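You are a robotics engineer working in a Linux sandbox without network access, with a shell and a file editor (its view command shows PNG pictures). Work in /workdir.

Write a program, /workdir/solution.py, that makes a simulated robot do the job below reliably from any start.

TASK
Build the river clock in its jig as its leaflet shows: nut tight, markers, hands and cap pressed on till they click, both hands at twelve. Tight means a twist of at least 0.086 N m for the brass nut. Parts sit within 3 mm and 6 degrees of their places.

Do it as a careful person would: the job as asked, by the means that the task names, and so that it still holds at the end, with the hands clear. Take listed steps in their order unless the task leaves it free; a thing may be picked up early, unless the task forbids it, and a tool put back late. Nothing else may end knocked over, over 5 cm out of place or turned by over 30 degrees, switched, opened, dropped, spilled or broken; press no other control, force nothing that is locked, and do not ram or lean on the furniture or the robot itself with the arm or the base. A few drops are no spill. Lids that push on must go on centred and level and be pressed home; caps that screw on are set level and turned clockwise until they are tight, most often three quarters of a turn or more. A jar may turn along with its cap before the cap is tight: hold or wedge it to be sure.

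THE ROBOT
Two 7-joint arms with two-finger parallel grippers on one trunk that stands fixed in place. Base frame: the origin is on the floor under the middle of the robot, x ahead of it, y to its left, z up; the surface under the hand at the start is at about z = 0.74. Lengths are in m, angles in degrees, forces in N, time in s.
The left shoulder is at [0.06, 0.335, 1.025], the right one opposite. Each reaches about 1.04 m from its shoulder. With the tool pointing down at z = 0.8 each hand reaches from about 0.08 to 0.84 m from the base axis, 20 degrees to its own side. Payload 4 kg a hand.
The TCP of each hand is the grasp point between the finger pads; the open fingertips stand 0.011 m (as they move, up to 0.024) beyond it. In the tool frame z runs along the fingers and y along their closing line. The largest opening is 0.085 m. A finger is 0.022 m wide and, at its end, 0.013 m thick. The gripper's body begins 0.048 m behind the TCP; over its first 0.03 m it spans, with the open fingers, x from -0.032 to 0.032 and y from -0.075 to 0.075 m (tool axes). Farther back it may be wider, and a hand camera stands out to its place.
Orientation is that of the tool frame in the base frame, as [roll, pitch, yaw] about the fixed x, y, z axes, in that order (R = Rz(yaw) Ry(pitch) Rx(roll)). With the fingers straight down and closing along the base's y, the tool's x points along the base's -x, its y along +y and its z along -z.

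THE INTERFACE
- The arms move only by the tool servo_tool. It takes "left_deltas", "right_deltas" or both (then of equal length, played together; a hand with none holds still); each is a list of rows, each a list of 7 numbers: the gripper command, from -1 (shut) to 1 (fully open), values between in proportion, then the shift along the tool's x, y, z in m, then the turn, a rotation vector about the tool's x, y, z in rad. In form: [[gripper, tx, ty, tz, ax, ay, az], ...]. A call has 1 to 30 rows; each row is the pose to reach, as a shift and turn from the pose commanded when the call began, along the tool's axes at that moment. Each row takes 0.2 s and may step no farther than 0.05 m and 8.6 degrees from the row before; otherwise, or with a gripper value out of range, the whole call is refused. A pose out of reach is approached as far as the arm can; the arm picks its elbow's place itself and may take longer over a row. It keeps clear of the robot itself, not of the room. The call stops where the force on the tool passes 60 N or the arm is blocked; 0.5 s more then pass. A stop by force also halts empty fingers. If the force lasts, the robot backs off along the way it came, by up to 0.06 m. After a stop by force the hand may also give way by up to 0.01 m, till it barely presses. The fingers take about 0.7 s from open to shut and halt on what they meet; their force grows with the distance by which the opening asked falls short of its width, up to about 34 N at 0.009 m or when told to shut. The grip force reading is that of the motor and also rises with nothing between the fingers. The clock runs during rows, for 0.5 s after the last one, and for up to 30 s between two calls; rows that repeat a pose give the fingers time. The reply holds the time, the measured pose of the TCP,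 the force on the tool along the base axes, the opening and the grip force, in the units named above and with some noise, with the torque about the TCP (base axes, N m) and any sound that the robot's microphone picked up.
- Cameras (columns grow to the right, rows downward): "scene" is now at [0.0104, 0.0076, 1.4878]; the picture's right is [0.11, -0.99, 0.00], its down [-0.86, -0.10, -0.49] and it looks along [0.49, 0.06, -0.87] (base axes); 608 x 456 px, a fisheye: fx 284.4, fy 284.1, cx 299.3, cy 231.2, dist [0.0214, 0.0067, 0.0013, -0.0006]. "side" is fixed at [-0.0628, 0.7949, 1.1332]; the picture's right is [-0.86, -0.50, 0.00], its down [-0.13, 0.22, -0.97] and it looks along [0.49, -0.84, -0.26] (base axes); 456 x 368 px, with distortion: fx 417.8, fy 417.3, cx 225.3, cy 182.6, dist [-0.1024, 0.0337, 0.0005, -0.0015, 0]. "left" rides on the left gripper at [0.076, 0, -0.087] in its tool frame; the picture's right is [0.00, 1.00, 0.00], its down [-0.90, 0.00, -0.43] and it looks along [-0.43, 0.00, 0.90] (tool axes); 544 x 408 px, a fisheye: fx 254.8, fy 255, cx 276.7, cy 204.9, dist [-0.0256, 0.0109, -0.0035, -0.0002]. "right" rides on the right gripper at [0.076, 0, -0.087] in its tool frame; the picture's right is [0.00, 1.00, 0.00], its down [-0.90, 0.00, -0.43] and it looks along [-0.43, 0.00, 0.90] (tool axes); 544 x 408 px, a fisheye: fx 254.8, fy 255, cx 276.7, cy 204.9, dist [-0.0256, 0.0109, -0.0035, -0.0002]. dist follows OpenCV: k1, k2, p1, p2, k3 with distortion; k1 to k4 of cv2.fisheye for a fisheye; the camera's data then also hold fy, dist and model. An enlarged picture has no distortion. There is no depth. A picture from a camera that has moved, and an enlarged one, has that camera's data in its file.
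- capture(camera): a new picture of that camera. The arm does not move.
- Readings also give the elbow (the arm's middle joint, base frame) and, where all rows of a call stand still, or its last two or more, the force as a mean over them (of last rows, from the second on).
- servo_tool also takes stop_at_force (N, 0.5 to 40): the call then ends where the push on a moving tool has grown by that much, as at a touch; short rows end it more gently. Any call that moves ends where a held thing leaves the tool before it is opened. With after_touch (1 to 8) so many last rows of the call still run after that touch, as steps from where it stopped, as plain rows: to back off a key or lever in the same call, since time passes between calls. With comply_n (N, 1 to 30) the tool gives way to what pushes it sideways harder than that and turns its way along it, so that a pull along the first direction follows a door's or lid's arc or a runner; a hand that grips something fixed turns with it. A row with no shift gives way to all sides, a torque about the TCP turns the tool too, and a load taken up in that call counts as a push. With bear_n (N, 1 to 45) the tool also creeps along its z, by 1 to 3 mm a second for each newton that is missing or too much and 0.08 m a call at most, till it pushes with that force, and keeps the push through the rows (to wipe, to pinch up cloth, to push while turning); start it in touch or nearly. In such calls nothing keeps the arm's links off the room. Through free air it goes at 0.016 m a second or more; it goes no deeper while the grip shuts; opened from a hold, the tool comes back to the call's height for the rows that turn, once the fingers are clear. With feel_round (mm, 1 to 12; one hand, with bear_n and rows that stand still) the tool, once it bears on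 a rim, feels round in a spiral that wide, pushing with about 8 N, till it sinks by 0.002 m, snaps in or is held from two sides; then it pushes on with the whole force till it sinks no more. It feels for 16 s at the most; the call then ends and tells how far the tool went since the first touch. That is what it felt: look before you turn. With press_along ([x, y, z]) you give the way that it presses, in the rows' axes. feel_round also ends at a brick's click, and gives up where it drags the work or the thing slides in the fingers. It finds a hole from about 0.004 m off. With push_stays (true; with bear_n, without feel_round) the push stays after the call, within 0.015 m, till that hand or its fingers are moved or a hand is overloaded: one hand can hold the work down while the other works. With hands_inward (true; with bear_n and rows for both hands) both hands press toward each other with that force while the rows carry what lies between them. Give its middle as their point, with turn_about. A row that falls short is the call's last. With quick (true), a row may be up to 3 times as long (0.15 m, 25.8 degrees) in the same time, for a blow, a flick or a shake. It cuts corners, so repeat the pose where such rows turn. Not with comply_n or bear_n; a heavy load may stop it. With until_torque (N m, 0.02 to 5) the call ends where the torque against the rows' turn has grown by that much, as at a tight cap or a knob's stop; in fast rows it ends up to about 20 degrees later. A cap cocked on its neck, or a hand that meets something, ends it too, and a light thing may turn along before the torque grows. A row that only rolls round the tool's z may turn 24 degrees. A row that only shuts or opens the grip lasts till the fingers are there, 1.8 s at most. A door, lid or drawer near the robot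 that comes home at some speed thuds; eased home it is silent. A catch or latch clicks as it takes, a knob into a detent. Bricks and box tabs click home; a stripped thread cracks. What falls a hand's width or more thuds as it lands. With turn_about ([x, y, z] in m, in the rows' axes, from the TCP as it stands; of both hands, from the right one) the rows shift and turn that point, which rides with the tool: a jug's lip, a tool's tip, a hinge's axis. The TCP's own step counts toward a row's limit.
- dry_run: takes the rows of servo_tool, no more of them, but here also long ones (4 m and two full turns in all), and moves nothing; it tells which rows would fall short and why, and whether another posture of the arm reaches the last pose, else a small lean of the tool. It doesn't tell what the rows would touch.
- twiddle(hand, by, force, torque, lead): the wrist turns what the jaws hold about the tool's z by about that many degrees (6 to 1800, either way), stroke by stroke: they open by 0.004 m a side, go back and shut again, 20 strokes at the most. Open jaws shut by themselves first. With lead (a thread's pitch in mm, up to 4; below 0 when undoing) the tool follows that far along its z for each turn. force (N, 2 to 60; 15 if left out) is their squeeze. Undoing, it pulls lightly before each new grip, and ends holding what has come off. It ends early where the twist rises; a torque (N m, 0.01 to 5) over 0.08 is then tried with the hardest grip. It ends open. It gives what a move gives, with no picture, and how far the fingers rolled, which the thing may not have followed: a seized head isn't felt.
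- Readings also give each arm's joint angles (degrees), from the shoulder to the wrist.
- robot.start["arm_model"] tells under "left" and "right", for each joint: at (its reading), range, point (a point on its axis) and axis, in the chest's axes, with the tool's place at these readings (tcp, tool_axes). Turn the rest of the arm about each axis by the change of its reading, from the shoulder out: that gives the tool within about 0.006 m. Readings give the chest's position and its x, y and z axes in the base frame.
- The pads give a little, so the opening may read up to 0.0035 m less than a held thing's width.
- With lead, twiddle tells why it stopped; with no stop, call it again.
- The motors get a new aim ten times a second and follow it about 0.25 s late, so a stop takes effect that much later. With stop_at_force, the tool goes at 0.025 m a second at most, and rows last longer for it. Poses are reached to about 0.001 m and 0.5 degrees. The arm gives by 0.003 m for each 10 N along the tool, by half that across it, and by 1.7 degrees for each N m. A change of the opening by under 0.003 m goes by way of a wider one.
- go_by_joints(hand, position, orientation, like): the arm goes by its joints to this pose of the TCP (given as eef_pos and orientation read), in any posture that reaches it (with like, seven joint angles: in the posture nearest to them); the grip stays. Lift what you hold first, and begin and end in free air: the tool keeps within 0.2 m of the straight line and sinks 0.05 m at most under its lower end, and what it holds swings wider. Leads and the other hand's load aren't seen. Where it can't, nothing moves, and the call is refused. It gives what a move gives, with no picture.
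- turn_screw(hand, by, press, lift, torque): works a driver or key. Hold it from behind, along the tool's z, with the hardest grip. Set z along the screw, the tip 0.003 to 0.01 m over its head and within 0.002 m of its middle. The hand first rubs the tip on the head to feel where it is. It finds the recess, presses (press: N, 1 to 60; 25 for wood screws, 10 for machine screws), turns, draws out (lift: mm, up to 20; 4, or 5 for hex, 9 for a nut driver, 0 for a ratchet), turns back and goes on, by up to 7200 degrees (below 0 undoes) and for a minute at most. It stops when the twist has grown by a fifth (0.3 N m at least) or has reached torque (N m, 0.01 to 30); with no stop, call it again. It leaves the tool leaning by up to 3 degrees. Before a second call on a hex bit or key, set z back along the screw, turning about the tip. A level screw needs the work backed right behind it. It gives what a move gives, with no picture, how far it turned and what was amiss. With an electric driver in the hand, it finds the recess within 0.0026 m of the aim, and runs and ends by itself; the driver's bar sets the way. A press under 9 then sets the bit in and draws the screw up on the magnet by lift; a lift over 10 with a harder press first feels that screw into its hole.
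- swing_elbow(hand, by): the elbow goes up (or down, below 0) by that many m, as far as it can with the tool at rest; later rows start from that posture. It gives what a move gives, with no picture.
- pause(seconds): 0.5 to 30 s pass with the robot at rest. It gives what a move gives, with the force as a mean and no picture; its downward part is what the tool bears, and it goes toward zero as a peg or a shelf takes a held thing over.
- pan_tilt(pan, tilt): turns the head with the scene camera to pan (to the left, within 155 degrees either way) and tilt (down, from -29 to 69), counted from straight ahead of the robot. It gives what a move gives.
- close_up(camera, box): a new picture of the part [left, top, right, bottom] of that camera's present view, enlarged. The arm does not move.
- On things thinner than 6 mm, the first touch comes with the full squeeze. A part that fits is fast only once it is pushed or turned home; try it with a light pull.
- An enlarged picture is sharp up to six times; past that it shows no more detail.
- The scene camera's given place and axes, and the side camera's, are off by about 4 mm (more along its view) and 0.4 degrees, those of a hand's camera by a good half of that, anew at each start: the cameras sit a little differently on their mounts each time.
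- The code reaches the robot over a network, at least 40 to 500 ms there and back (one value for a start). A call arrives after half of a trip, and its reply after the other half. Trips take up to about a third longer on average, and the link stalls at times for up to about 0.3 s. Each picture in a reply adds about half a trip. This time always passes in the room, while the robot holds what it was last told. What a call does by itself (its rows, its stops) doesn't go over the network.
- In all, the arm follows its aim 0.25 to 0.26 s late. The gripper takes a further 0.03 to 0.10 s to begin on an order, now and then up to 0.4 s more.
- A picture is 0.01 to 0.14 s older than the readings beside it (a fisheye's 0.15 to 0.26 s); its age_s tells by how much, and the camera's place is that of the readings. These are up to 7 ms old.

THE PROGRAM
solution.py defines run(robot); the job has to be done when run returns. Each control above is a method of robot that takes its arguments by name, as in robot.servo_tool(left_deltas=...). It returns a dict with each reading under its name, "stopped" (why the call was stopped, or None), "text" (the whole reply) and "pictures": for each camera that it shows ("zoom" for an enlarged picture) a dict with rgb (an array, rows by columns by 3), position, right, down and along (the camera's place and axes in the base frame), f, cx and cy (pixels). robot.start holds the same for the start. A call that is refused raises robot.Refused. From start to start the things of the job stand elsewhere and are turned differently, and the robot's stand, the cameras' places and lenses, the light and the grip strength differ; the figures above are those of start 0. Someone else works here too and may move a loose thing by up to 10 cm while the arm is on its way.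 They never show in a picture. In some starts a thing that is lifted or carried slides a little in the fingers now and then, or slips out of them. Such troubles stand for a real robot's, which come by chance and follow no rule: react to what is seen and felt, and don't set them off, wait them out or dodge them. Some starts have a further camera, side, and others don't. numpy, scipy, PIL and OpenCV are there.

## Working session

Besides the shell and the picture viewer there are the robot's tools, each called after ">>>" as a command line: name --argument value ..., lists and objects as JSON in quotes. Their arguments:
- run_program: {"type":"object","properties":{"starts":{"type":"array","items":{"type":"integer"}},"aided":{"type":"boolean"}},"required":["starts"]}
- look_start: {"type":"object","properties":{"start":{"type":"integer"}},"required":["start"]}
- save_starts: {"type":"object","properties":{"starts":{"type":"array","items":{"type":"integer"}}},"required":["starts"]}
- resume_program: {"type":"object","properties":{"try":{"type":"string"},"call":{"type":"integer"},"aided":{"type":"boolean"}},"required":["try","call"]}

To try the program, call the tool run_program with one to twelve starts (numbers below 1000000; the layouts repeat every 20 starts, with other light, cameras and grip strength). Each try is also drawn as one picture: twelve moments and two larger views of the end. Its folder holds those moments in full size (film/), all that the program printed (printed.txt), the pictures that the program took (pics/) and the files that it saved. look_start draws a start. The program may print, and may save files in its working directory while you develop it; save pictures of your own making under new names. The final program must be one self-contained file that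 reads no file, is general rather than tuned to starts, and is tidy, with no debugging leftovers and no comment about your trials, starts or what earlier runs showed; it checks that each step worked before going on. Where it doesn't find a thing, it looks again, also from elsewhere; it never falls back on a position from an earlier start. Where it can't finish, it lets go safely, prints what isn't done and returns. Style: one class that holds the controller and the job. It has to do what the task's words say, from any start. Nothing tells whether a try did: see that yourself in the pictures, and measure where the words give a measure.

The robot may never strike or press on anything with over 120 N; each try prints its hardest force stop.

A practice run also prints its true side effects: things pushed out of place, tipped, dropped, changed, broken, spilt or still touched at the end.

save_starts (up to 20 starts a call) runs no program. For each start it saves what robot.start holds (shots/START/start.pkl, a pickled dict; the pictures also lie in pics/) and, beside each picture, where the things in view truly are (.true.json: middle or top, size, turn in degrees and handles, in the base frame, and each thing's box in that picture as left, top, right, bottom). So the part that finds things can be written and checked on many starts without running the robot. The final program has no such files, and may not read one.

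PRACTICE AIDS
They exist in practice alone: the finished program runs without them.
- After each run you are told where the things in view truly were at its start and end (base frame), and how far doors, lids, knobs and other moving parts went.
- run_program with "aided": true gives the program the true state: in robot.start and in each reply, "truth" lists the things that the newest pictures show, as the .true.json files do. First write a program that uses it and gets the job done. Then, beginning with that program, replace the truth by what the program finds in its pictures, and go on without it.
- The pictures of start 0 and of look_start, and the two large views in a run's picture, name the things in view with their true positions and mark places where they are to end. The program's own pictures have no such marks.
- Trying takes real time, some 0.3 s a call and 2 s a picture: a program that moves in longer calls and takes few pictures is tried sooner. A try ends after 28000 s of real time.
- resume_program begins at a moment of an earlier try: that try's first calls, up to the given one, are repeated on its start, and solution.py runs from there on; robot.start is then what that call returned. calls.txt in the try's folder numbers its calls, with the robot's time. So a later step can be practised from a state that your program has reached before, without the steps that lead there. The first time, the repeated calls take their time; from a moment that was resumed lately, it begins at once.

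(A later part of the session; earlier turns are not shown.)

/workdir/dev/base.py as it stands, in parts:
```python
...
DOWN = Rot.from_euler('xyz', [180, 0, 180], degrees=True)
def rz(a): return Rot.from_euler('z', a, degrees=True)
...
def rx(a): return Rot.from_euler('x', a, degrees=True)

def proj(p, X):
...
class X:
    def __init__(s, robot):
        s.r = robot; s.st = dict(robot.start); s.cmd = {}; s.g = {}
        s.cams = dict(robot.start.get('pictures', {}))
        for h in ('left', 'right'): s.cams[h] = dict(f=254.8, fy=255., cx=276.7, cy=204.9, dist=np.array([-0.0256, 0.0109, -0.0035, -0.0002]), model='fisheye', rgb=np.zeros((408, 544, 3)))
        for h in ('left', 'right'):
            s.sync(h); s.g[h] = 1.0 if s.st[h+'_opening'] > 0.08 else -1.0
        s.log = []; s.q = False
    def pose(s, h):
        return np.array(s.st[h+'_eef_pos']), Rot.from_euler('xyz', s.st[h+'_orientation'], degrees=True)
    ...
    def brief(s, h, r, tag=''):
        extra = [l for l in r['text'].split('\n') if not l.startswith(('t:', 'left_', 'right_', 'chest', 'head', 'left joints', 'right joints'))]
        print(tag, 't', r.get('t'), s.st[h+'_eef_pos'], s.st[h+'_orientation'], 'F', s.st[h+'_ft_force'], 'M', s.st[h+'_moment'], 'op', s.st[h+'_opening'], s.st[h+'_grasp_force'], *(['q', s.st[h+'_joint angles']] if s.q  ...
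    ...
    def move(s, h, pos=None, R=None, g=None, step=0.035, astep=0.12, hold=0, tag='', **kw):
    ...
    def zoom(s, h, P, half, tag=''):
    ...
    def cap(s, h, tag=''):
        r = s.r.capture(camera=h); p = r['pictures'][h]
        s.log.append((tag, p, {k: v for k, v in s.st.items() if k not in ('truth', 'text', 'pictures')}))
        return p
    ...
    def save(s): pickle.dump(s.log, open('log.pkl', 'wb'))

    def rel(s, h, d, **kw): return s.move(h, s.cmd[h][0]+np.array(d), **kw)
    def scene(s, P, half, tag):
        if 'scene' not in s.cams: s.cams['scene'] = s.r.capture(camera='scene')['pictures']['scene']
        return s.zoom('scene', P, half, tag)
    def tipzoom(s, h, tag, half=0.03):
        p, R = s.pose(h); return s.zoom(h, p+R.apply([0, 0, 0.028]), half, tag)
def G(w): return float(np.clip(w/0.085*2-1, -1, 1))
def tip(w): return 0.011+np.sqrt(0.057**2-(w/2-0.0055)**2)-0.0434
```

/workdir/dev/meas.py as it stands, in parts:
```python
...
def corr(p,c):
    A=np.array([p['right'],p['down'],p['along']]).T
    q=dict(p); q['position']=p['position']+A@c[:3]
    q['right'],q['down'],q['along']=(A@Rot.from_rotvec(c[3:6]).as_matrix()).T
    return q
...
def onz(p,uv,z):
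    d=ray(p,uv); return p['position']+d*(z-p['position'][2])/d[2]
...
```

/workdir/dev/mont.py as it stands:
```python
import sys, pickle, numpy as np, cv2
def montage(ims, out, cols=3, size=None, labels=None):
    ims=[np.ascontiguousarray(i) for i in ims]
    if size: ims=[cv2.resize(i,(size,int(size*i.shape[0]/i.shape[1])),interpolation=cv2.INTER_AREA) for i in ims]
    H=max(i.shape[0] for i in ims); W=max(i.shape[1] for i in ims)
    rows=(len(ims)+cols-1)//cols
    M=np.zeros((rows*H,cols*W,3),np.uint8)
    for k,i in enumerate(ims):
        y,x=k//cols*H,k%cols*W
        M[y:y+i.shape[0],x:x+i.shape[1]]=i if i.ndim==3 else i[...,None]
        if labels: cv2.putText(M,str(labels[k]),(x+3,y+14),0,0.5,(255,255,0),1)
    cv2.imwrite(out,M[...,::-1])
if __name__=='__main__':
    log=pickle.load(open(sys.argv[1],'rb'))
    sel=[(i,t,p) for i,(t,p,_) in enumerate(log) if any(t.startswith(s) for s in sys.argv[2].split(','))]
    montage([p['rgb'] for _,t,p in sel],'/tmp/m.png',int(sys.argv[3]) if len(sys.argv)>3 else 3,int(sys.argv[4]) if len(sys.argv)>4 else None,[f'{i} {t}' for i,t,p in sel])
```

View /tmp/m.png

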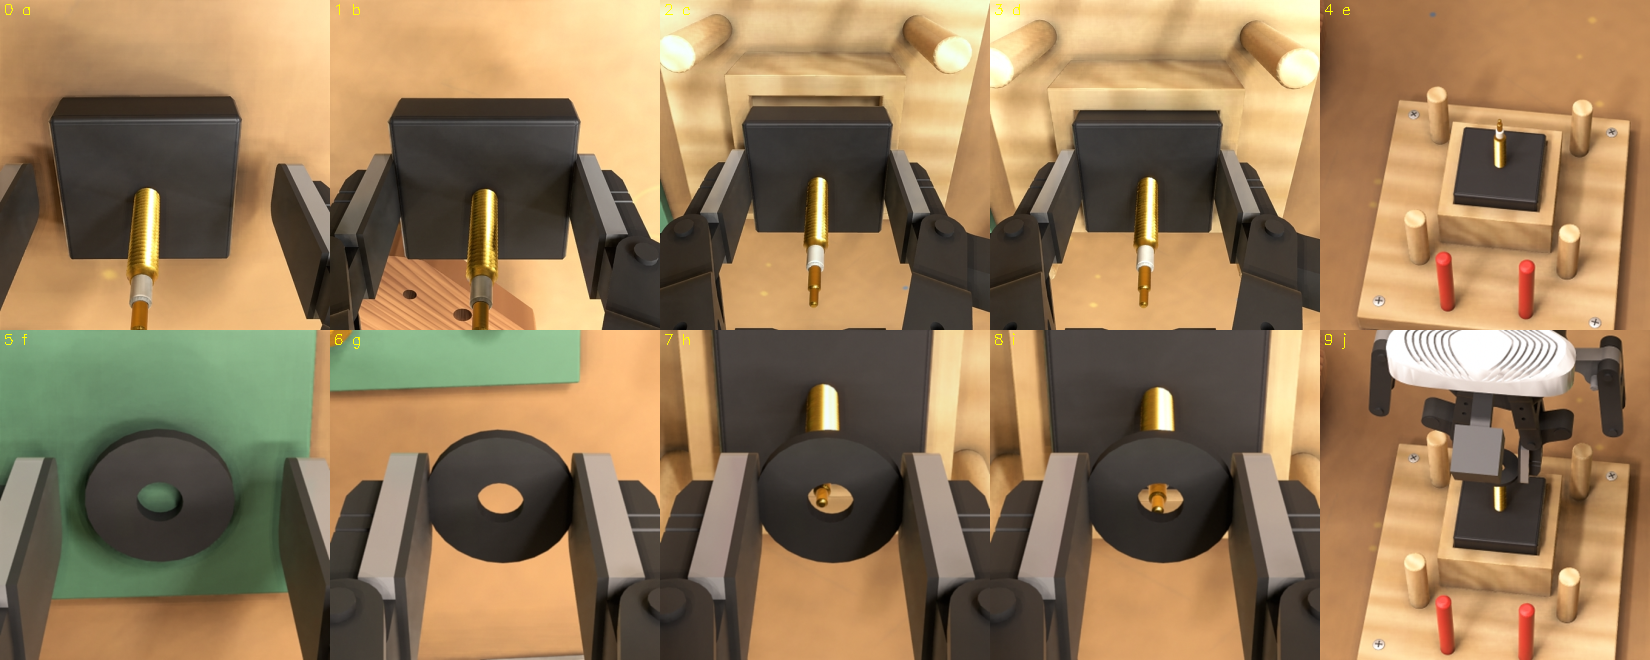

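```bash
cd /workdir; cat > dev/e5.py <<'E'
def run(robot):
    x = X(robot); x.brief = lambda *a: None
    h='right'; rng=np.random.default_rng(0)
    W=np.array([0.529,-0.072,0.758])
    def shot(tag):
        x.zoom(h,W,0.052,tag); x.log[-1][2]['cmd']=x.cmd[h][0].copy()
    x.move('left', [0.45, 0.35, 1.10], rz(20)*DOWN)
    P=W+[0.025,0,0.07]
    x.move(h,P+[0,0,0.05],DOWN)
    for d in ([0,0,.05],[.04,.03,0],[-.04,.03,0.02]):
        for hold in (0,3,10):
            x.move(h,P+d); x.move(h,P,hold=hold); shot(f'big{d} hold {hold}')
        x.move(h,P+d); x.move(h,P,step=0.004); shot(f'big{d} slow')
    x.move(h,P+[0,0,.03]); x.move(h,P); shot('ref')
    for d in ([1,0,0],[1,0,0],[1,0,0],[-1,0,0],[-1,0,0],[-1,0,0],[0,1,0],[0,1,0],[0,1,0],[0,-1,0],[0,-1,0],[0,-1,0],[0,0,-4],[0,0,-4],[0,0,4],[0,0,-4],[.4,0,0],[.4,0,0],[0,.4,0],[0,.4,0]):
        x.rel(h,np.array(d)*1e-3,hold=1); shot(f'step {d}')
    x.save()
E
cat dev/base.py dev/e5.py > solution.py
cat > dev/an5.py <<'E'
import sys; sys.path.insert(0,'dev')
from meas import *
from scipy.ndimage import map_coordinates, gaussian_filter
log=pickle.load(open(sys.argv[1],'rb'))
C=np.array([[.497,-.073,.758],[.561,-.071,.759]]); Rr=[.0115,.014]
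c=np.array([-1.1,1.7,-3.2,0,0,0])*1e-3
ref=None
for t,p,st in log:
    q=corr(p,c); im=p['rgb'].astype('f4'); g=gaussian_filter((im[...,1]-im[...,0])/(im.sum(-1)+30),0.7)
    # camera orientation fixed, translation free
    if ref is None: ref=q
    q=dict(q,right=ref['right'],down=ref['down'],along=ref['along'])
    a=np.linspace(-1.5,1.5,50); U=np.stack([np.cos(a),np.sin(a),0*a],1); d=np.zeros(3)
    for w in (.003,.001):
        s=np.linspace(-w,w,41); E=[]
        for cc,r in zip(C,Rr):
            uv=proj(q,cc+d+U[:,None]*(r+s)[None,:,None]); pr=map_coordinates(g,[uv[...,1],uv[...,0]],order=1); gr=np.clip(np.gradient(pr,axis=1),0,None)**3
            E.append(proj(q,cc+d+U*(r+(gr*s).sum(1)/(gr.sum(1)+1e-20))[:,None]))
        def res(d): return np.concatenate([np.linalg.norm(np.array([onz(q,e,cc[2]+d[2]) for e in e_])-cc-d,axis=1)-r for cc,r,e_ in zip(C,Rr,E)])*1e3
        f=least_squares(res,d,loss='soft_l1',f_scale=.1,x_scale=1e-3); d=f.x
    R=Rot.from_euler('xyz',st['right_orientation'],degrees=True)
    tcp=p['position']-d-DOWN.apply([.076,0,-.087])
    print(f'{t:32s}','vis-cmd',np.round((tcp-st['cmd'])*1e3,1),'read-cmd',np.round((st['right_eef_pos']-st['cmd'])*1e3,1),'cam-cmd',np.round((tcp+d-st['cmd'])*1e3,1),st['right_orientation'],st['t'])
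E
```

```text
(no output)
```

>>> run_program --starts '[0]'

```text
start 0: the program ran to its end; ended at 70 s after 81 calls; force stops 0; side effects: none; picture: runs/008_start0/film.png
truly, at the start (base frame, m): clock movement middle [0.383, 0.292, 0.772], turned -68.0 degrees; river dial middle [0.568, 0.297, 0.799], turned -113.0 degrees; rubber washer middle [0.561, -0.071, 0.757], turned -88.0 degrees; steel washer middle [0.497, -0.073, 0.757], turned -88.0 degrees; brass hour marker middle [0.352, -0.143, 0.755], turned -88.0 degrees; maple hour marker middle [0.353, -0.181, 0.755], turned -88.0 degrees; maple hour marker middle [0.354, -0.219, 0.755], turned -88.0 degrees; brass hour marker middle [0.356, -0.257, 0.755], turned -88.0 degrees; maple hour marker middle [0.357, -0.295, 0.755], turned -88.0 degrees; maple hour marker middle [0.358, -0.333, 0.755], turned -88.0 degrees; brass hour marker middle [0.394, -0.141, 0.755], turned -88.0 degrees; maple hour marker middle [0.395, -0.179, 0.755], turned -88.0 degrees; maple hour marker middle [0.396, -0.217, 0.755], turned -88.0 degrees; brass hour marker middle [0.397, -0.255, 0.755], turned -88.0 degrees; maple hour marker middle [0.399, -0.293, 0.755], turned -88.0 degrees; maple hour marker middle [0.4, -0.331, 0.755], turned -88.0 degrees
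truly, at the end (base frame, m): clock movement middle [0.383, 0.292, 0.772], turned -68.0 degrees; river dial middle [0.568, 0.297, 0.799], turned -113.0 degrees; rubber washer middle [0.561, -0.071, 0.757], turned -88.0 degrees; steel washer middle [0.497, -0.073, 0.757], turned -88.0 degrees; brass hour marker middle [0.352, -0.143, 0.755], turned -88.0 degrees; maple hour marker middle [0.353, -0.181, 0.755], turned -88.0 degrees; maple hour marker middle [0.354, -0.219, 0.755], turned -88.0 degrees; brass hour marker middle [0.356, -0.257, 0.755], turned -88.0 degrees; maple hour marker middle [0.357, -0.295, 0.755], turned -88.0 degrees; maple hour marker middle [0.358, -0.333, 0.755], turned -88.0 degrees; brass hour marker middle [0.394, -0.141, 0.755], turned -88.0 degrees; maple hour marker middle [0.395, -0.179, 0.755], turned -88.0 degrees; maple hour marker middle [0.396, -0.217, 0.755], turned -88.0 degrees; brass hour marker middle [0.397, -0.255, 0.755], turned -88.0 degrees; maple hour marker middle [0.399, -0.293, 0.755], turned -88.0 degrees; maple hour marker middle [0.4, -0.331, 0.755], turned -88.0 degrees
```

```bash
cd /workdir; python3 dev/an5.py runs/008_start0/log.pkl
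```

```text
big[0, 0, 0.05] hold 0           vis-cmd [-0.8  0.2  2.5] read-cmd [ 0.4 -0.6  0.6] cam-cmd [-0.9  0.4  0.6] [180.0, 0.0, -180.0] 6.0
big[0, 0, 0.05] hold 3           vis-cmd [-1.2  1.   2.9] read-cmd [ 0.1 -0.1  0.8] cam-cmd [-0.9  1.5  1. ] [180.0, 0.0, -180.0] 8.8
big[0, 0, 0.05] hold 10          vis-cmd [ 0.  -0.7  3.4] read-cmd [ 1.  -0.4  2.4] cam-cmd [-0.1 -0.4  1.3] [180.0, 0.0, -180.0] 13.0
big[0, 0, 0.05] slow             vis-cmd [-2.4 -0.3  1.7] read-cmd [-1.  -1.2  0.8] cam-cmd [-1.2 -0.3  0.3] [180.0, 0.0, -180.0] 17.4
big[0.04, 0.03, 0] hold 0        vis-cmd [0.4 1.5 3.6] read-cmd [1.7 1.1 1.1] cam-cmd [1.  0.7 0.8] [179.9, 0.2, -180.0] 19.6
big[0.04, 0.03, 0] hold 3        vis-cmd [-2.9  2.3  2.6] read-cmd [-2.3  0.7  0.7] cam-cmd [-3.2  2.1  1.5] [180.0, 0.0, -180.0] 22.4
big[0.04, 0.03, 0] hold 10       vis-cmd [-3.5  2.2  4.1] read-cmd [-2.3  2.8  2.6] cam-cmd [-2.7  1.7  2.3] [-179.9, -0.1, -180.0] 26.6
big[0.04, 0.03, 0] slow          vis-cmd [-0.8  0.3  2.7] read-cmd [ 1.1 -0.3  0.9] cam-cmd [-0.7 -0.2  0.9] [-180.0, 0.2, 180.0] 31.0
big[-0.04, 0.03, 0.02] hold 0    vis-cmd [-1.4 -1.1  2.8] read-cmd [-0.7 -1.6  1. ] cam-cmd [-0.2 -0.6  1.5] [180.0, -0.1, -180.0] 33.1
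big[-0.04, 0.03, 0.02] hold 3    vis-cmd [-3.1  0.2  3.8] read-cmd [-1.4 -0.5  1.4] cam-cmd [-2.2 -0.2  1.5] [-180.0, 0.0, 180.0] 35.9
big[-0.04, 0.03, 0.02] hold 10   vis-cmd [0.2 3.1 3.6] read-cmd [1.7 3.  2.1] cam-cmd [1.9 2.2 1.7] [-180.0, 0.0, 180.0] 40.1
big[-0.04, 0.03, 0.02] slow      vis-cmd [-0.7 -0.5  3.1] read-cmd [ 0.6 -1.   1.9] cam-cmd [ 0.8  0.  -0.6] [-180.0, 0.0, 180.0] 44.7
ref                              vis-cmd [0.4 2.3 3. ] read-cmd [2.1 1.2 0.7] cam-cmd [0.2 3.1 1.6] [-180.0, 0.0, 180.0] 46.5
step [1, 0, 0]                   vis-cmd [0.5 0.8 3.1] read-cmd [1.6 0.2 1.8] cam-cmd [1.4 1.7 0.7] [-180.0, 0.0, 180.0] 47.7
step [1, 0, 0]                   vis-cmd [-0.6  0.8  3.2] read-cmd [0.5 0.3 1.8] cam-cmd [0.3 1.7 0.7] [-180.0, 0.0, 180.0] 48.9
step [1, 0, 0]                   vis-cmd [-1.6  0.8  3.1] read-cmd [-0.5  0.3  1.8] cam-cmd [-0.7  1.7  0.7] [-180.0, 0.0, 180.0] 50.0
step [-1, 0, 0]                  vis-cmd [-0.6  0.8  3.1] read-cmd [0.5 0.3 1.8] cam-cmd [0.3 1.7 0.7] [-180.0, 0.0, 180.0] 51.2
step [-1, 0, 0]                  vis-cmd [-0.6  0.7  3.1] read-cmd [0.7 0.5 1.5] cam-cmd [0.3 1.3 1.4] [-180.0, 0.0, 180.0] 52.4
step [-1, 0, 0]                  vis-cmd [-0.8  0.6  4.1] read-cmd [ 1.4 -0.7  1.8] cam-cmd [0.4 1.2 2.1] [-180.0, 0.0, 180.0] 53.6
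step [0, 1, 0]                   vis-cmd [-0.9  0.7  4. ] read-cmd [1.3 0.7 1.3] cam-cmd [-0.8  1.7  2.5] [-180.0, 0.0, 180.0] 54.8
step [0, 1, 0]                   vis-cmd [-1.1  0.7  3. ] read-cmd [ 0.6 -0.1  0.9] cam-cmd [-0.7 -1.5  0.8] [-180.0, 0.0, 180.0] 55.9
step [0, 1, 0]                   vis-cmd [-1.1  0.8  3.1] read-cmd [ 0.6 -0.2  1. ] cam-cmd [-1.1 -0.3  1.5] [-180.0, 0.0, 180.0] 57.1
step [0, -1, 0]                  vis-cmd [-1.3  0.4  3.7] read-cmd [-1.4 -0.3  2.3] cam-cmd [-0.3  0.5  2.3] [-180.0, 0.0, 180.0] 58.3
step [0, -1, 0]                  vis-cmd [-1.3  0.3  3.4] read-cmd [0.5 0.5 2.5] cam-cmd [ 0.4 -0.5  0.8] [-180.0, 0.0, 180.0] 59.5
step [0, -1, 0]                  vis-cmd [-1.2  0.3  3.5] read-cmd [-0.4  0.4  2.3] cam-cmd [-0.4 -0.1  1.7] [-180.0, 0.0, 180.0] 60.6
step [0, 0, -4]                  vis-cmd [-1.5  0.4  3.3] read-cmd [-0.4 -1.2  1. ] cam-cmd [-0.5  0.1  1.5] [-180.0, 0.0, 180.0] 61.8
step [0, 0, -4]                  vis-cmd [-1.5  0.4  3.2] read-cmd [-0.1  0.   0.1] cam-cmd [-1.3 -0.2  1.9] [-180.0, 0.0, 180.0] 63.0
step [0, 0, 4]                   vis-cmd [-1.2  0.2  2.7] read-cmd [ 1.7 -1.4  0.1] cam-cmd [ 0.4 -0.7  0.1] [-180.0, 0.1, 180.0] 64.1
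step [0, 0, -4]                  vis-cmd [-1.1  0.8  2.6] read-cmd [-0.2 -0.3  0.5] cam-cmd [-0.7  1.9  1.8] [-180.0, 0.0, 180.0] 65.3
step [0.4, 0, 0]                 vis-cmd [-1.6  1.1  2.7] read-cmd [-0.6  0.   0.6] cam-cmd [-1.1  2.   1.8] [-180.0, 0.0, 180.0] 66.5
step [0.4, 0, 0]                 vis-cmd [-1.9  1.1  2.7] read-cmd [-1.   0.   0.6] cam-cmd [-1.5  2.   1.9] [-180.0, 0.0, 180.0] 67.7
step [0, 0.4, 0]                 vis-cmd [-2.   0.7  2.7] read-cmd [-1.  -0.4  0.6] cam-cmd [-1.5  1.6  1.9] [-180.0, 0.0, 180.0] 68.9
step [0, 0.4, 0]                 vis-cmd [-2.1  1.3  2.7] read-cmd [-0.6  0.4  0.3] cam-cmd [-2.7  0.1 -0.4] [-180.0, 0.0, 180.0] 70.0
```

```bash
cd /workdir; ls -l --time-style=full-iso runs/008_start0/{solution.py,printed.txt} runs/008_start0/pics/000_left.png; cat >> dev/base.py <<'E'
def fine(s, h, pos, R=None, tol=0.0009, tries=4, tag=''):
    pos=np.array(pos,float); b=s.brief; s.brief=lambda *a:None
    d=pos-s.cmd[h][0]; n=np.linalg.norm(d)
    if n>0.012 or R is not None: s.move(h,pos-d/max(n,1e-9)*min(n,0.008),R)
    r=s.move(h,pos,step=0.003)
    for i in range(tries):
        e=pos-s.pose(h)[0]
        if np.abs(e).max()<tol: break
        r=s.rel(h,e*0.8,step=0.001)
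    s.brief=b; s.brief(h,r,f'fine{i} {tag}')
X.fine=fine
E
cat runs/007_start0/calls.txt | tail -8
cat > dev/e6.py <<'E'
def run(robot):
    x = X(robot); J=np.array([0.4648,0.0711])
    h='right'; x.g['left']=G(0.07)
    x.fine(h,[*J+[0,0],0.853+0.005-0.0025+tip(0.028)],DOWN); x.tipzoom(h,'h')
    x.rel(h,[0,0,-0.053],step=0.003,stop_at_force=3,tag='touch'); x.tipzoom(h,'i')
    x.move(h,hold=2,bear_n=8,feel_round=4,tag='feel'); x.tipzoom(h,'j')
    x.rel(h,[0,0,-0.04],step=0.003,stop_at_force=5,tag='touch'); x.tipzoom(h,'k')
    x.move(h,g=G(0.04)); x.rel(h,[0,0,0.1]); x.move(h,[0.45,-0.15,0.95],rz(-60)*DOWN)
    x.scene([*J,0.82],0.06,'l')
    # dial: approach from the left
    h='left'; x.q=True
    C=np.array([0.563,0.300,0.799]); az=-23+90+25   # azimuth of the grip from the dial's middle
    def side(az,tilt):
        u=np.array([np.cos(np.radians(az)),np.sin(np.radians(az)),0]); z=-u; xx=np.cross([0,0,1.],u)
        return u
    u=np.array([np.cos(np.radians(az)),np.sin(np.radians(az)),0])
    for sgn in (1,-1):
        z=-u; y=np.array([0,0,sgn*1.]); R=Rot.from_matrix(np.array([np.cross(y,z),y,z]).T)
        p0,R0=x.cmd[h]; 
        r=robot.dry_run(left_deltas=[[1.0,*map(float,R0.inv().apply(C+u*0.13+[0,0,0.08]-p0)),*map(float,(R0.inv()*R).as_rotvec())]]); print(sgn,R.as_matrix()[:,0],r['text'])
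    x.save()
E
cat dev/base.py dev/e6.py > solution.py
```

```text
-rw-r--r-- 1 agent agent 314511 1970-01-01 00:00:00.000000000 +0000 runs/008_start0/pics/000_left.png
-rw-r--r-- 1 agent agent      0 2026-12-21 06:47:34.221570405 +0000 runs/008_start0/printed.txt
-rw-r--r-- 1 agent agent   5907 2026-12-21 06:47:33.532475076 +0000 runs/008_start0/solution.py
21 43.8 s servo_tool
22 43.9 s close_up
23 45.5 s servo_tool
24 46.4 s servo_tool
25 46.5 s close_up
26 47.9 s servo_tool
27 48.0 s close_up
28 48.2 s close_up
```

>>> resume_program --try "007_start0" --call 23

```text
start 0: the program ran to its end; ended at 74 s after 20 calls; force stops 0; side effects: none; picture: runs/009_start0/film.png
truly, at the start (base frame, m): clock movement middle [0.383, 0.292, 0.772], turned -68.0 degrees; river dial middle [0.568, 0.297, 0.799], turned -113.0 degrees; rubber washer middle [0.561, -0.071, 0.757], turned -88.0 degrees; steel washer middle [0.497, -0.073, 0.757], turned -88.0 degrees; brass hour marker middle [0.352, -0.143, 0.755], turned -88.0 degrees; maple hour marker middle [0.353, -0.181, 0.755], turned -88.0 degrees; maple hour marker middle [0.354, -0.219, 0.755], turned -88.0 degrees; brass hour marker middle [0.356, -0.257, 0.755], turned -88.0 degrees; maple hour marker middle [0.357, -0.295, 0.755], turned -88.0 degrees; maple hour marker middle [0.358, -0.333, 0.755], turned -88.0 degrees; brass hour marker middle [0.394, -0.141, 0.755], turned -88.0 degrees; maple hour marker middle [0.395, -0.179, 0.755], turned -88.0 degrees; maple hour marker middle [0.396, -0.217, 0.755], turned -88.0 degrees; brass hour marker middle [0.397, -0.255, 0.755], turned -88.0 degrees; maple hour marker middle [0.399, -0.293, 0.755], turned -88.0 degrees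; maple hour marker middle [0.4, -0.331, 0.755], turned -88.0 degrees
truly, at the end (base frame, m): clock movement middle [0.464, 0.071, 0.821], turned -90.0 degrees; river dial middle [0.568, 0.297, 0.799], turned -113.0 degrees; rubber washer middle [0.465, 0.071, 0.806], turned -86.0 degrees; steel washer middle [0.497, -0.073, 0.757], turned -88.0 degrees; brass hour marker middle [0.352, -0.143, 0.755], turned -88.0 degrees; maple hour marker middle [0.353, -0.181, 0.755], turned -88.0 degrees; maple hour marker middle [0.354, -0.219, 0.755], turned -88.0 degrees; brass hour marker middle [0.356, -0.257, 0.755], turned -88.0 degrees; maple hour marker middle [0.357, -0.295, 0.755], turned -88.0 degrees; maple hour marker middle [0.358, -0.333, 0.755], turned -88.0 degrees; brass hour marker middle [0.394, -0.141, 0.755], turned -88.0 degrees; maple hour marker middle [0.395, -0.179, 0.755], turned -88.0 degrees; maple hour marker middle [0.396, -0.217, 0.755], turned -88.0 degrees; brass hour marker middle [0.397, -0.255, 0.755], turned -88.0 degrees; maple hour marker middle [0.399, -0.293, 0.755], turned -88.0 degrees; maple hour marker middle [0.4, -0.331, 0.755], turned -88.0 degrees
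fine3  t 50.5 [0.4655, 0.0725, 0.8791] [179.9, 0.1, -180.0] F [0.3, 0.6, -0.7] M [-0.01, -0.01, -0.01] op 0.0278 33.7 []
touch t 53.1 [0.4652, 0.0723, 0.8594] [179.9, 0.1, -180.0] F [0.8, -1.3, 1.2] M [-0.01, 0.01, 0.0] op 0.0278 34.2 ["stopped in row 9 (right hand): the force on the tool changed by as much as was asked; the commanded pose now lies on the row's line, as far along as the tool got"]
feel t 67.0 [0.4653, 0.0718, 0.8291] [-178.7, 0.6, -179.7] F [0.1, 1.5, 1.3] M [0.02, 0.01, 0.04] op 0.0278 34.0 ['the right tool went since the first touch: [0.0001, -0.001, -0.0293]', 'stopped in row 3 (right hand): it sank and bears again, or is held from two sides; the commanded pose is now the measured one']
touch t 68.3 [0.4654, 0.0717, 0.8291] [-178.7, 0.6, -179.7] F [0.5, 0.6, 0.7] M [0.01, 0.0, -0.04] op 0.0278 33.2 ["stopped in row 3 (right hand): the force on the tool changed by as much as was asked; the commanded pose now lies on the row's line, as far along as the tool got"]
move t 69.5 [0.4676, 0.0716, 0.829] [-178.7, 0.6, -179.7] F [0.3, 0.1, -0.1] M [0.01, 0.0, 0.02] op 0.0403 0.2 []
move t 70.7 [0.4683, 0.0704, 0.9277] [-178.8, 0.6, -179.6] F [0.1, 0.2, 0.0] M [0.01, 0.02, -0.02] op 0.0406 0.1 []
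move t 73.2 [0.4499, -0.1517, 0.9533] [-180.0, 0.0, 120.0] F [-0.3, 0.0, 0.5] M [0.0, -0.01, -0.01] op 0.0406 0.1 []
1 [0.99939083 0.0348995  0.        ] left hand would fall short: row 1 (row 1: joint 6 at its end (1 is at the shoulder); short by 0.077 m and 64.0 degrees; another posture of the arm reaches the last pose)
-1 [-0.99939083 -0.0348995   0.        ] every row is in reach
```

```bash
cd /workdir; cat >> dev/base.py <<'E'
def side(az, tilt=0):
    u=np.array([np.cos(np.radians(az)),np.sin(np.radians(az)),0]); z=-u; y=np.array([0,0,-1.])
    return u, Rot.from_matrix(np.array([np.cross(y,z),y,z]).T)*rx(-tilt)
E
cat > dev/e7.py <<'E'
def run(robot):
    x = X(robot); J=np.array([0.4648,0.0711]); x.g['right']=G(0.04); x.q=True
    h='left'
    u,R=side(90,0); print(R.apply([0,0,1]), side(90,10)[1].apply([0,0,1]))
    x.move(h,[0.39,0.28,0.92],R,g=G(0.032))
    for w,t in ((0.032,0),(0.018,0),(0.032,8),(0.04,12)):
        x.move(h,[0.39,0.28,0.83],side(90,t)[1],g=G(w),hold=1)
        x.rel(h,[0,0,-0.055],step=0.003,stop_at_force=3,tag=f'touch {w} {t}')
        x.cap('side','s'); 
        x.rel(h,[0,0,0.03])
    x.cap('scene','s'); x.cap('left','s')
    x.save()
E
cat dev/base.py dev/e7.py > solution.py; tail -3 runs/009_start0/calls.txt
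```

```text
41 73.5 s close_up
42 73.6 s dry_run
43 73.7 s dry_run
```

>>> resume_program --try "009_start0" --call 40

```text
start 0: the program crashed; ended at 72 s after 0 calls; force stops 0; side effects: none; picture: runs/010_start0/film.png
truly, at the start (base frame, m): clock movement middle [0.383, 0.292, 0.772], turned -68.0 degrees; river dial middle [0.568, 0.297, 0.799], turned -113.0 degrees; rubber washer middle [0.561, -0.071, 0.757], turned -88.0 degrees; steel washer middle [0.497, -0.073, 0.757], turned -88.0 degrees; brass hour marker middle [0.352, -0.143, 0.755], turned -88.0 degrees; maple hour marker middle [0.353, -0.181, 0.755], turned -88.0 degrees; maple hour marker middle [0.354, -0.219, 0.755], turned -88.0 degrees; brass hour marker middle [0.356, -0.257, 0.755], turned -88.0 degrees; maple hour marker middle [0.357, -0.295, 0.755], turned -88.0 degrees; maple hour marker middle [0.358, -0.333, 0.755], turned -88.0 degrees; brass hour marker middle [0.394, -0.141, 0.755], turned -88.0 degrees; maple hour marker middle [0.395, -0.179, 0.755], turned -88.0 degrees; maple hour marker middle [0.396, -0.217, 0.755], turned -88.0 degrees; brass hour marker middle [0.397, -0.255, 0.755], turned -88.0 degrees; maple hour marker middle [0.399, -0.293, 0.755], turned -88.0 degrees; maple hour marker middle [0.4, -0.331, 0.755], turned -88.0 degrees
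truly, at the end (base frame, m): clock movement middle [0.465, 0.071, 0.821], turned -90.0 degrees; river dial middle [0.568, 0.297, 0.799], turned -113.0 degrees; rubber washer middle [0.465, 0.071, 0.806], turned -88.0 degrees; steel washer middle [0.497, -0.073, 0.757], turned -88.0 degrees; brass hour marker middle [0.352, -0.143, 0.755], turned -88.0 degrees; maple hour marker middle [0.353, -0.181, 0.755], turned -88.0 degrees; maple hour marker middle [0.354, -0.219, 0.755], turned -88.0 degrees; brass hour marker middle [0.356, -0.257, 0.755], turned -88.0 degrees; maple hour marker middle [0.357, -0.295, 0.755], turned -88.0 degrees; maple hour marker middle [0.358, -0.333, 0.755], turned -88.0 degrees; brass hour marker middle [0.394, -0.141, 0.755], turned -88.0 degrees; maple hour marker middle [0.395, -0.179, 0.755], turned -88.0 degrees; maple hour marker middle [0.396, -0.217, 0.755], turned -88.0 degrees; brass hour marker middle [0.397, -0.255, 0.755], turned -88.0 degrees; maple hour marker middle [0.399, -0.293, 0.755], turned -88.0 degrees; maple hour marker middle [0.4, -0.331, 0.755], turned -88.0 degrees
Traceback (most recent call last):
  File "solution.py", line 99, in run
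    x = X(robot); J=np.array([0.4648,0.0711]); x.g['right']=G(0.04); x.q=True
  File "solution.py", line 24, in __init__
    s.sync(h); s.g[h] = 1.0 if s.st[h+'_opening'] > 0.08 else -1.0
    ~~~~~~^^^
  File "solution.py", line 28, in sync
    def sync(s, h): s.cmd[h] = s.pose(h)
                               ~~~~~~^^^
  File "solution.py", line 27, in pose
    return np.array(s.st[h+'_eef_pos']), Rot.from_euler('xyz', s.st[h+'_orientation'], degrees=True)
                    ~~~~^^^^^^^^^^^^^^
KeyError: 'left_eef_pos'
```

```bash
cd /workdir; python3 dev/mont.py runs/010_start0/log.pkl s 3 500
```

```text
Traceback (most recent call last):
  File "/workdir/dev/mont.py", line 14, in <module>
    log=pickle.load(open(sys.argv[1],'rb'))
                    ~~~~^^^^^^^^^^^^^^^^^^
FileNotFoundError: [Errno 2] No such file or directory: 'runs/010_start0/log.pkl'
```

View /tmp/m.png

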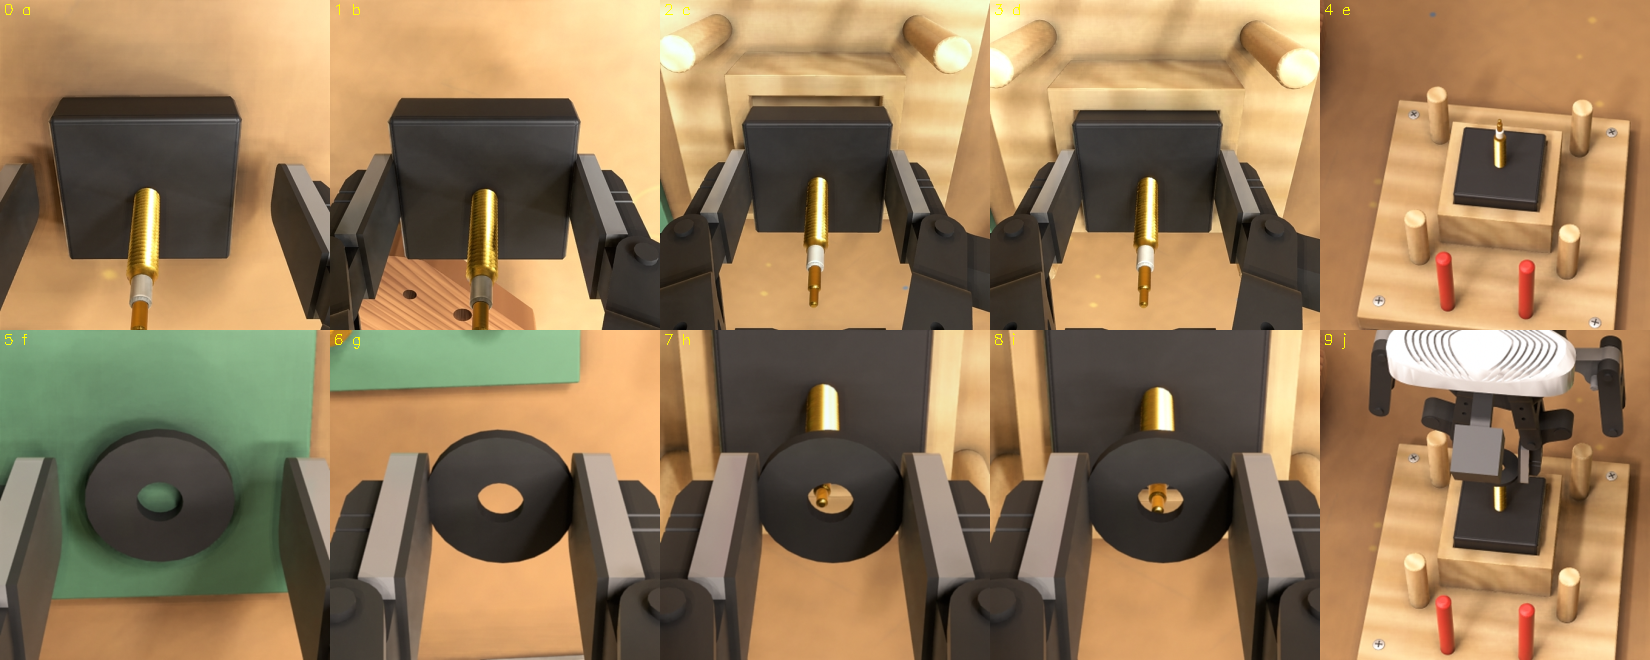

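```bash
cd /workdir; tail -8 runs/009_start0/calls.txt; sed -i "s/        s.cams = dict(robot.start.get('pictures', {}))/        if 'left_eef_pos' not in s.st: print(robot.start.get('text')); s.st.update(robot.pause(seconds=0.5))\n        s.cams = dict(robot.start.get('pictures', {}))/" dev/base.py; cat dev/base.py dev/e7.py > solution.py
```

```text
36 68.4 s close_up
37 69.5 s servo_tool
38 70.7 s servo_tool
39 73.2 s servo_tool
40 73.3 s capture
41 73.5 s close_up
42 73.6 s dry_run
43 73.7 s dry_run
```

>>> resume_program --try "009_start0" --call 40

```text
start 0: the program ran to its end; ended at 98 s after 20 calls; force stops 0; side effects: none; picture: runs/011_start0/film.png
truly, at the start (base frame, m): clock movement middle [0.383, 0.292, 0.772], turned -68.0 degrees; river dial middle [0.568, 0.297, 0.799], turned -113.0 degrees; rubber washer middle [0.561, -0.071, 0.757], turned -88.0 degrees; steel washer middle [0.497, -0.073, 0.757], turned -88.0 degrees; brass hour marker middle [0.352, -0.143, 0.755], turned -88.0 degrees; maple hour marker middle [0.353, -0.181, 0.755], turned -88.0 degrees; maple hour marker middle [0.354, -0.219, 0.755], turned -88.0 degrees; brass hour marker middle [0.356, -0.257, 0.755], turned -88.0 degrees; maple hour marker middle [0.357, -0.295, 0.755], turned -88.0 degrees; maple hour marker middle [0.358, -0.333, 0.755], turned -88.0 degrees; brass hour marker middle [0.394, -0.141, 0.755], turned -88.0 degrees; maple hour marker middle [0.395, -0.179, 0.755], turned -88.0 degrees; maple hour marker middle [0.396, -0.217, 0.755], turned -88.0 degrees; brass hour marker middle [0.397, -0.255, 0.755], turned -88.0 degrees; maple hour marker middle [0.399, -0.293, 0.755], turned -88.0 degrees; maple hour marker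 middle [0.4, -0.331, 0.755], turned -88.0 degrees
truly, at the end (base frame, m): clock movement middle [0.465, 0.071, 0.821], turned -90.0 degrees; river dial middle [0.568, 0.297, 0.799], turned -113.0 degrees; rubber washer middle [0.465, 0.071, 0.806], turned -88.0 degrees; steel washer middle [0.497, -0.073, 0.757], turned -88.0 degrees; brass hour marker middle [0.352, -0.143, 0.755], turned -88.0 degrees; maple hour marker middle [0.353, -0.181, 0.755], turned -88.0 degrees; maple hour marker middle [0.354, -0.219, 0.755], turned -88.0 degrees; brass hour marker middle [0.356, -0.257, 0.755], turned -88.0 degrees; maple hour marker middle [0.357, -0.295, 0.755], turned -88.0 degrees; maple hour marker middle [0.358, -0.333, 0.755], turned -88.0 degrees; brass hour marker middle [0.394, -0.141, 0.755], turned -88.0 degrees; maple hour marker middle [0.395, -0.179, 0.755], turned -88.0 degrees; maple hour marker middle [0.396, -0.217, 0.755], turned -88.0 degrees; brass hour marker middle [0.397, -0.255, 0.755], turned -88.0 degrees; maple hour marker middle [0.399, -0.293, 0.755], turned -88.0 degrees; maple hour marker middle [0.4, -0.331, 0.755], turned -88.0 degrees
.0] []
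touch 0.032 0 t 80.4 [0.3914, 0.2804, 0.8054] [-90.6, -0.5, 179.8] F [0.1, 0.3, 0.2] M [0.0, 0.01, 0.02] op 0.0319 0.1 q [-83.2, 125.9, -87.6, 99.7, 37.4, 74.1, 175.4] ['left hand out of reach, approached as far as the arm can: row 10 (row 10: joint 2, 7 at its end (1 is at the shoulder); short by 0.005 m and 1.0 degrees)']
move t 81.4 [0.3892, 0.2816, 0.8359] [-90.7, -0.5, 179.8] F [-0.7, 0.9, -0.1] M [-0.02, -0.01, -0.04] op 0.0319 0.1 q [-82.6, 123.3, -89.5, 102.3, 35.5, 72.5, 172.6] []
move t 82.4 [0.3887, 0.2822, 0.831] [-90.0, 0.1, -179.7] F [-0.3, 0.7, -0.4] M [0.02, 0.0, 0.06] op 0.0178 0.2 q [-83.5, 124.5, -89.0, 102.3, 36.0, 72.6, 173.6] []
touch 0.018 0 t 85.0 [0.3891, 0.2786, 0.8064] [-90.5, -0.4, -179.6] F [-0.3, 0.7, -0.5] M [-0.01, 0.02, -0.01] op 0.0178 0.1 q [-83.7, 126.0, -87.1, 100.4, 37.6, 73.4, 175.4] ['left hand out of reach, approached as far as the arm can: row 10 (row 10: joint 2, 7 at its end (1 is at the shoulder); short by 0.005 m and 1.0 degrees)']
move t 86.0 [0.3887, 0.2806, 0.8368] [-90.7, -0.5, -179.7] F [-0.5, 0.1, 0.1] M [0.03, 0.0, 0.03] op 0.0178 0.1 q [-83.0, 123.2, -89.2, 103.0, 35.6, 71.6, 172.5] []
move t 87.2 [0.3902, 0.2802, 0.8304] [-98.0, -0.1, 179.7] F [-0.6, 0.3, 0.2] M [0.07, 0.03, 0.02] op 0.0319 0.1 q [-81.8, 118.2, -89.3, 105.3, 38.5, 69.5, 169.8] []
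touch 0.032 8 t 91.0 [0.3901, 0.2822, 0.7915] [-98.0, -0.1, 179.7] F [-0.1, 0.3, 1.2] M [0.02, 0.0, -0.03] op 0.0316 0.0 q [-82.6, 121.4, -86.2, 102.2, 40.9, 71.2, 173.8] ["stopped in row 16 (left hand): the force on the tool changed by as much as was asked; the commanded pose now lies on the row's line, as far along as the tool got"]
move t 91.9 [0.3894, 0.2798, 0.8211] [-98.1, -0.2, 179.7] F [0.4, -0.5, 0.1] M [0.02, -0.02, 0.0] op 0.0323 0.0 q [-82.0, 118.7, -88.3, 104.8, 39.0, 69.6, 170.8] []
move t 92.9 [0.3887, 0.2824, 0.83] [-102.1, 0.1, 179.7] F [0.1, 0.3, -0.1] M [0.0, -0.01, 0.0] op 0.0403 0.1 q [-81.4, 114.9, -89.0, 107.3, 40.0, 67.7, 168.0] []
touch 0.04 12 t 96.4 [0.3884, 0.2806, 0.7932] [-102.1, 0.1, 179.7] F [-0.1, -0.8, 2.0] M [-0.01, -0.03, -0.01] op 0.0395 0.0 q [-82.1, 117.9, -86.1, 104.8, 42.4, 68.8, 171.5] ["stopped in row 14 (left hand): the force on the tool changed by as much as was asked; the commanded pose now lies on the row's line, as far along as the tool got"]
move t 97.4 [0.3904, 0.2819, 0.8229] [-102.4, 0.1, 179.7] F [0.2, -0.2, -0.4] M [-0.02, -0.01, 0.05] op 0.04 0.1 q [-81.3, 115.1, -88.4, 106.7, 40.3, 67.7, 168.8] []
```

```bash
cd /workdir; head -5 runs/011_start0/printed.txt | cut -c1-250; python3 dev/mont.py runs/011_start0/log.pkl s 3 500
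```

```text
taken
[-6.12323400e-17 -1.00000000e+00  4.68674932e-34] [-6.03020831e-17 -9.84807753e-01 -1.73648178e-01]
move t 76.4 [0.3894, 0.2799, 0.9183] [-89.8, 0.1, 179.8] F [0.3, 0.3, -1.4] M [-0.07, -0.04, -0.01] op 0.0319 0.1 q [-81.4, 109.3, -87.6, 107.9, 20.7, 63.8, 176.2] []
move t 77.8 [0.3877, 0.2817, 0.8318] [-89.8, 0.1, 179.8] F [0.6, -0.3, -0.8] M [-0.01, 0.0, 0.0] op 0.0319 0.0 q [-83.2, 122.7, -87.0, 101.9, 33.7, 71.8, 176.0] []
touch 0.032 0 t 80.4 [0.3914, 0.2804, 0.8054] [-90.6, -0.5, 179.8] F [0.1, 0.3, 0.2] M [0.0, 0.01, 0.02] op 0.0319 0.1 q [-83.2, 125.9, -87.6, 99.7, 37.4, 74.1, 175.4] ['left hand out of reach, approached as far as the arm can: row 10 (row 10: joint 
```

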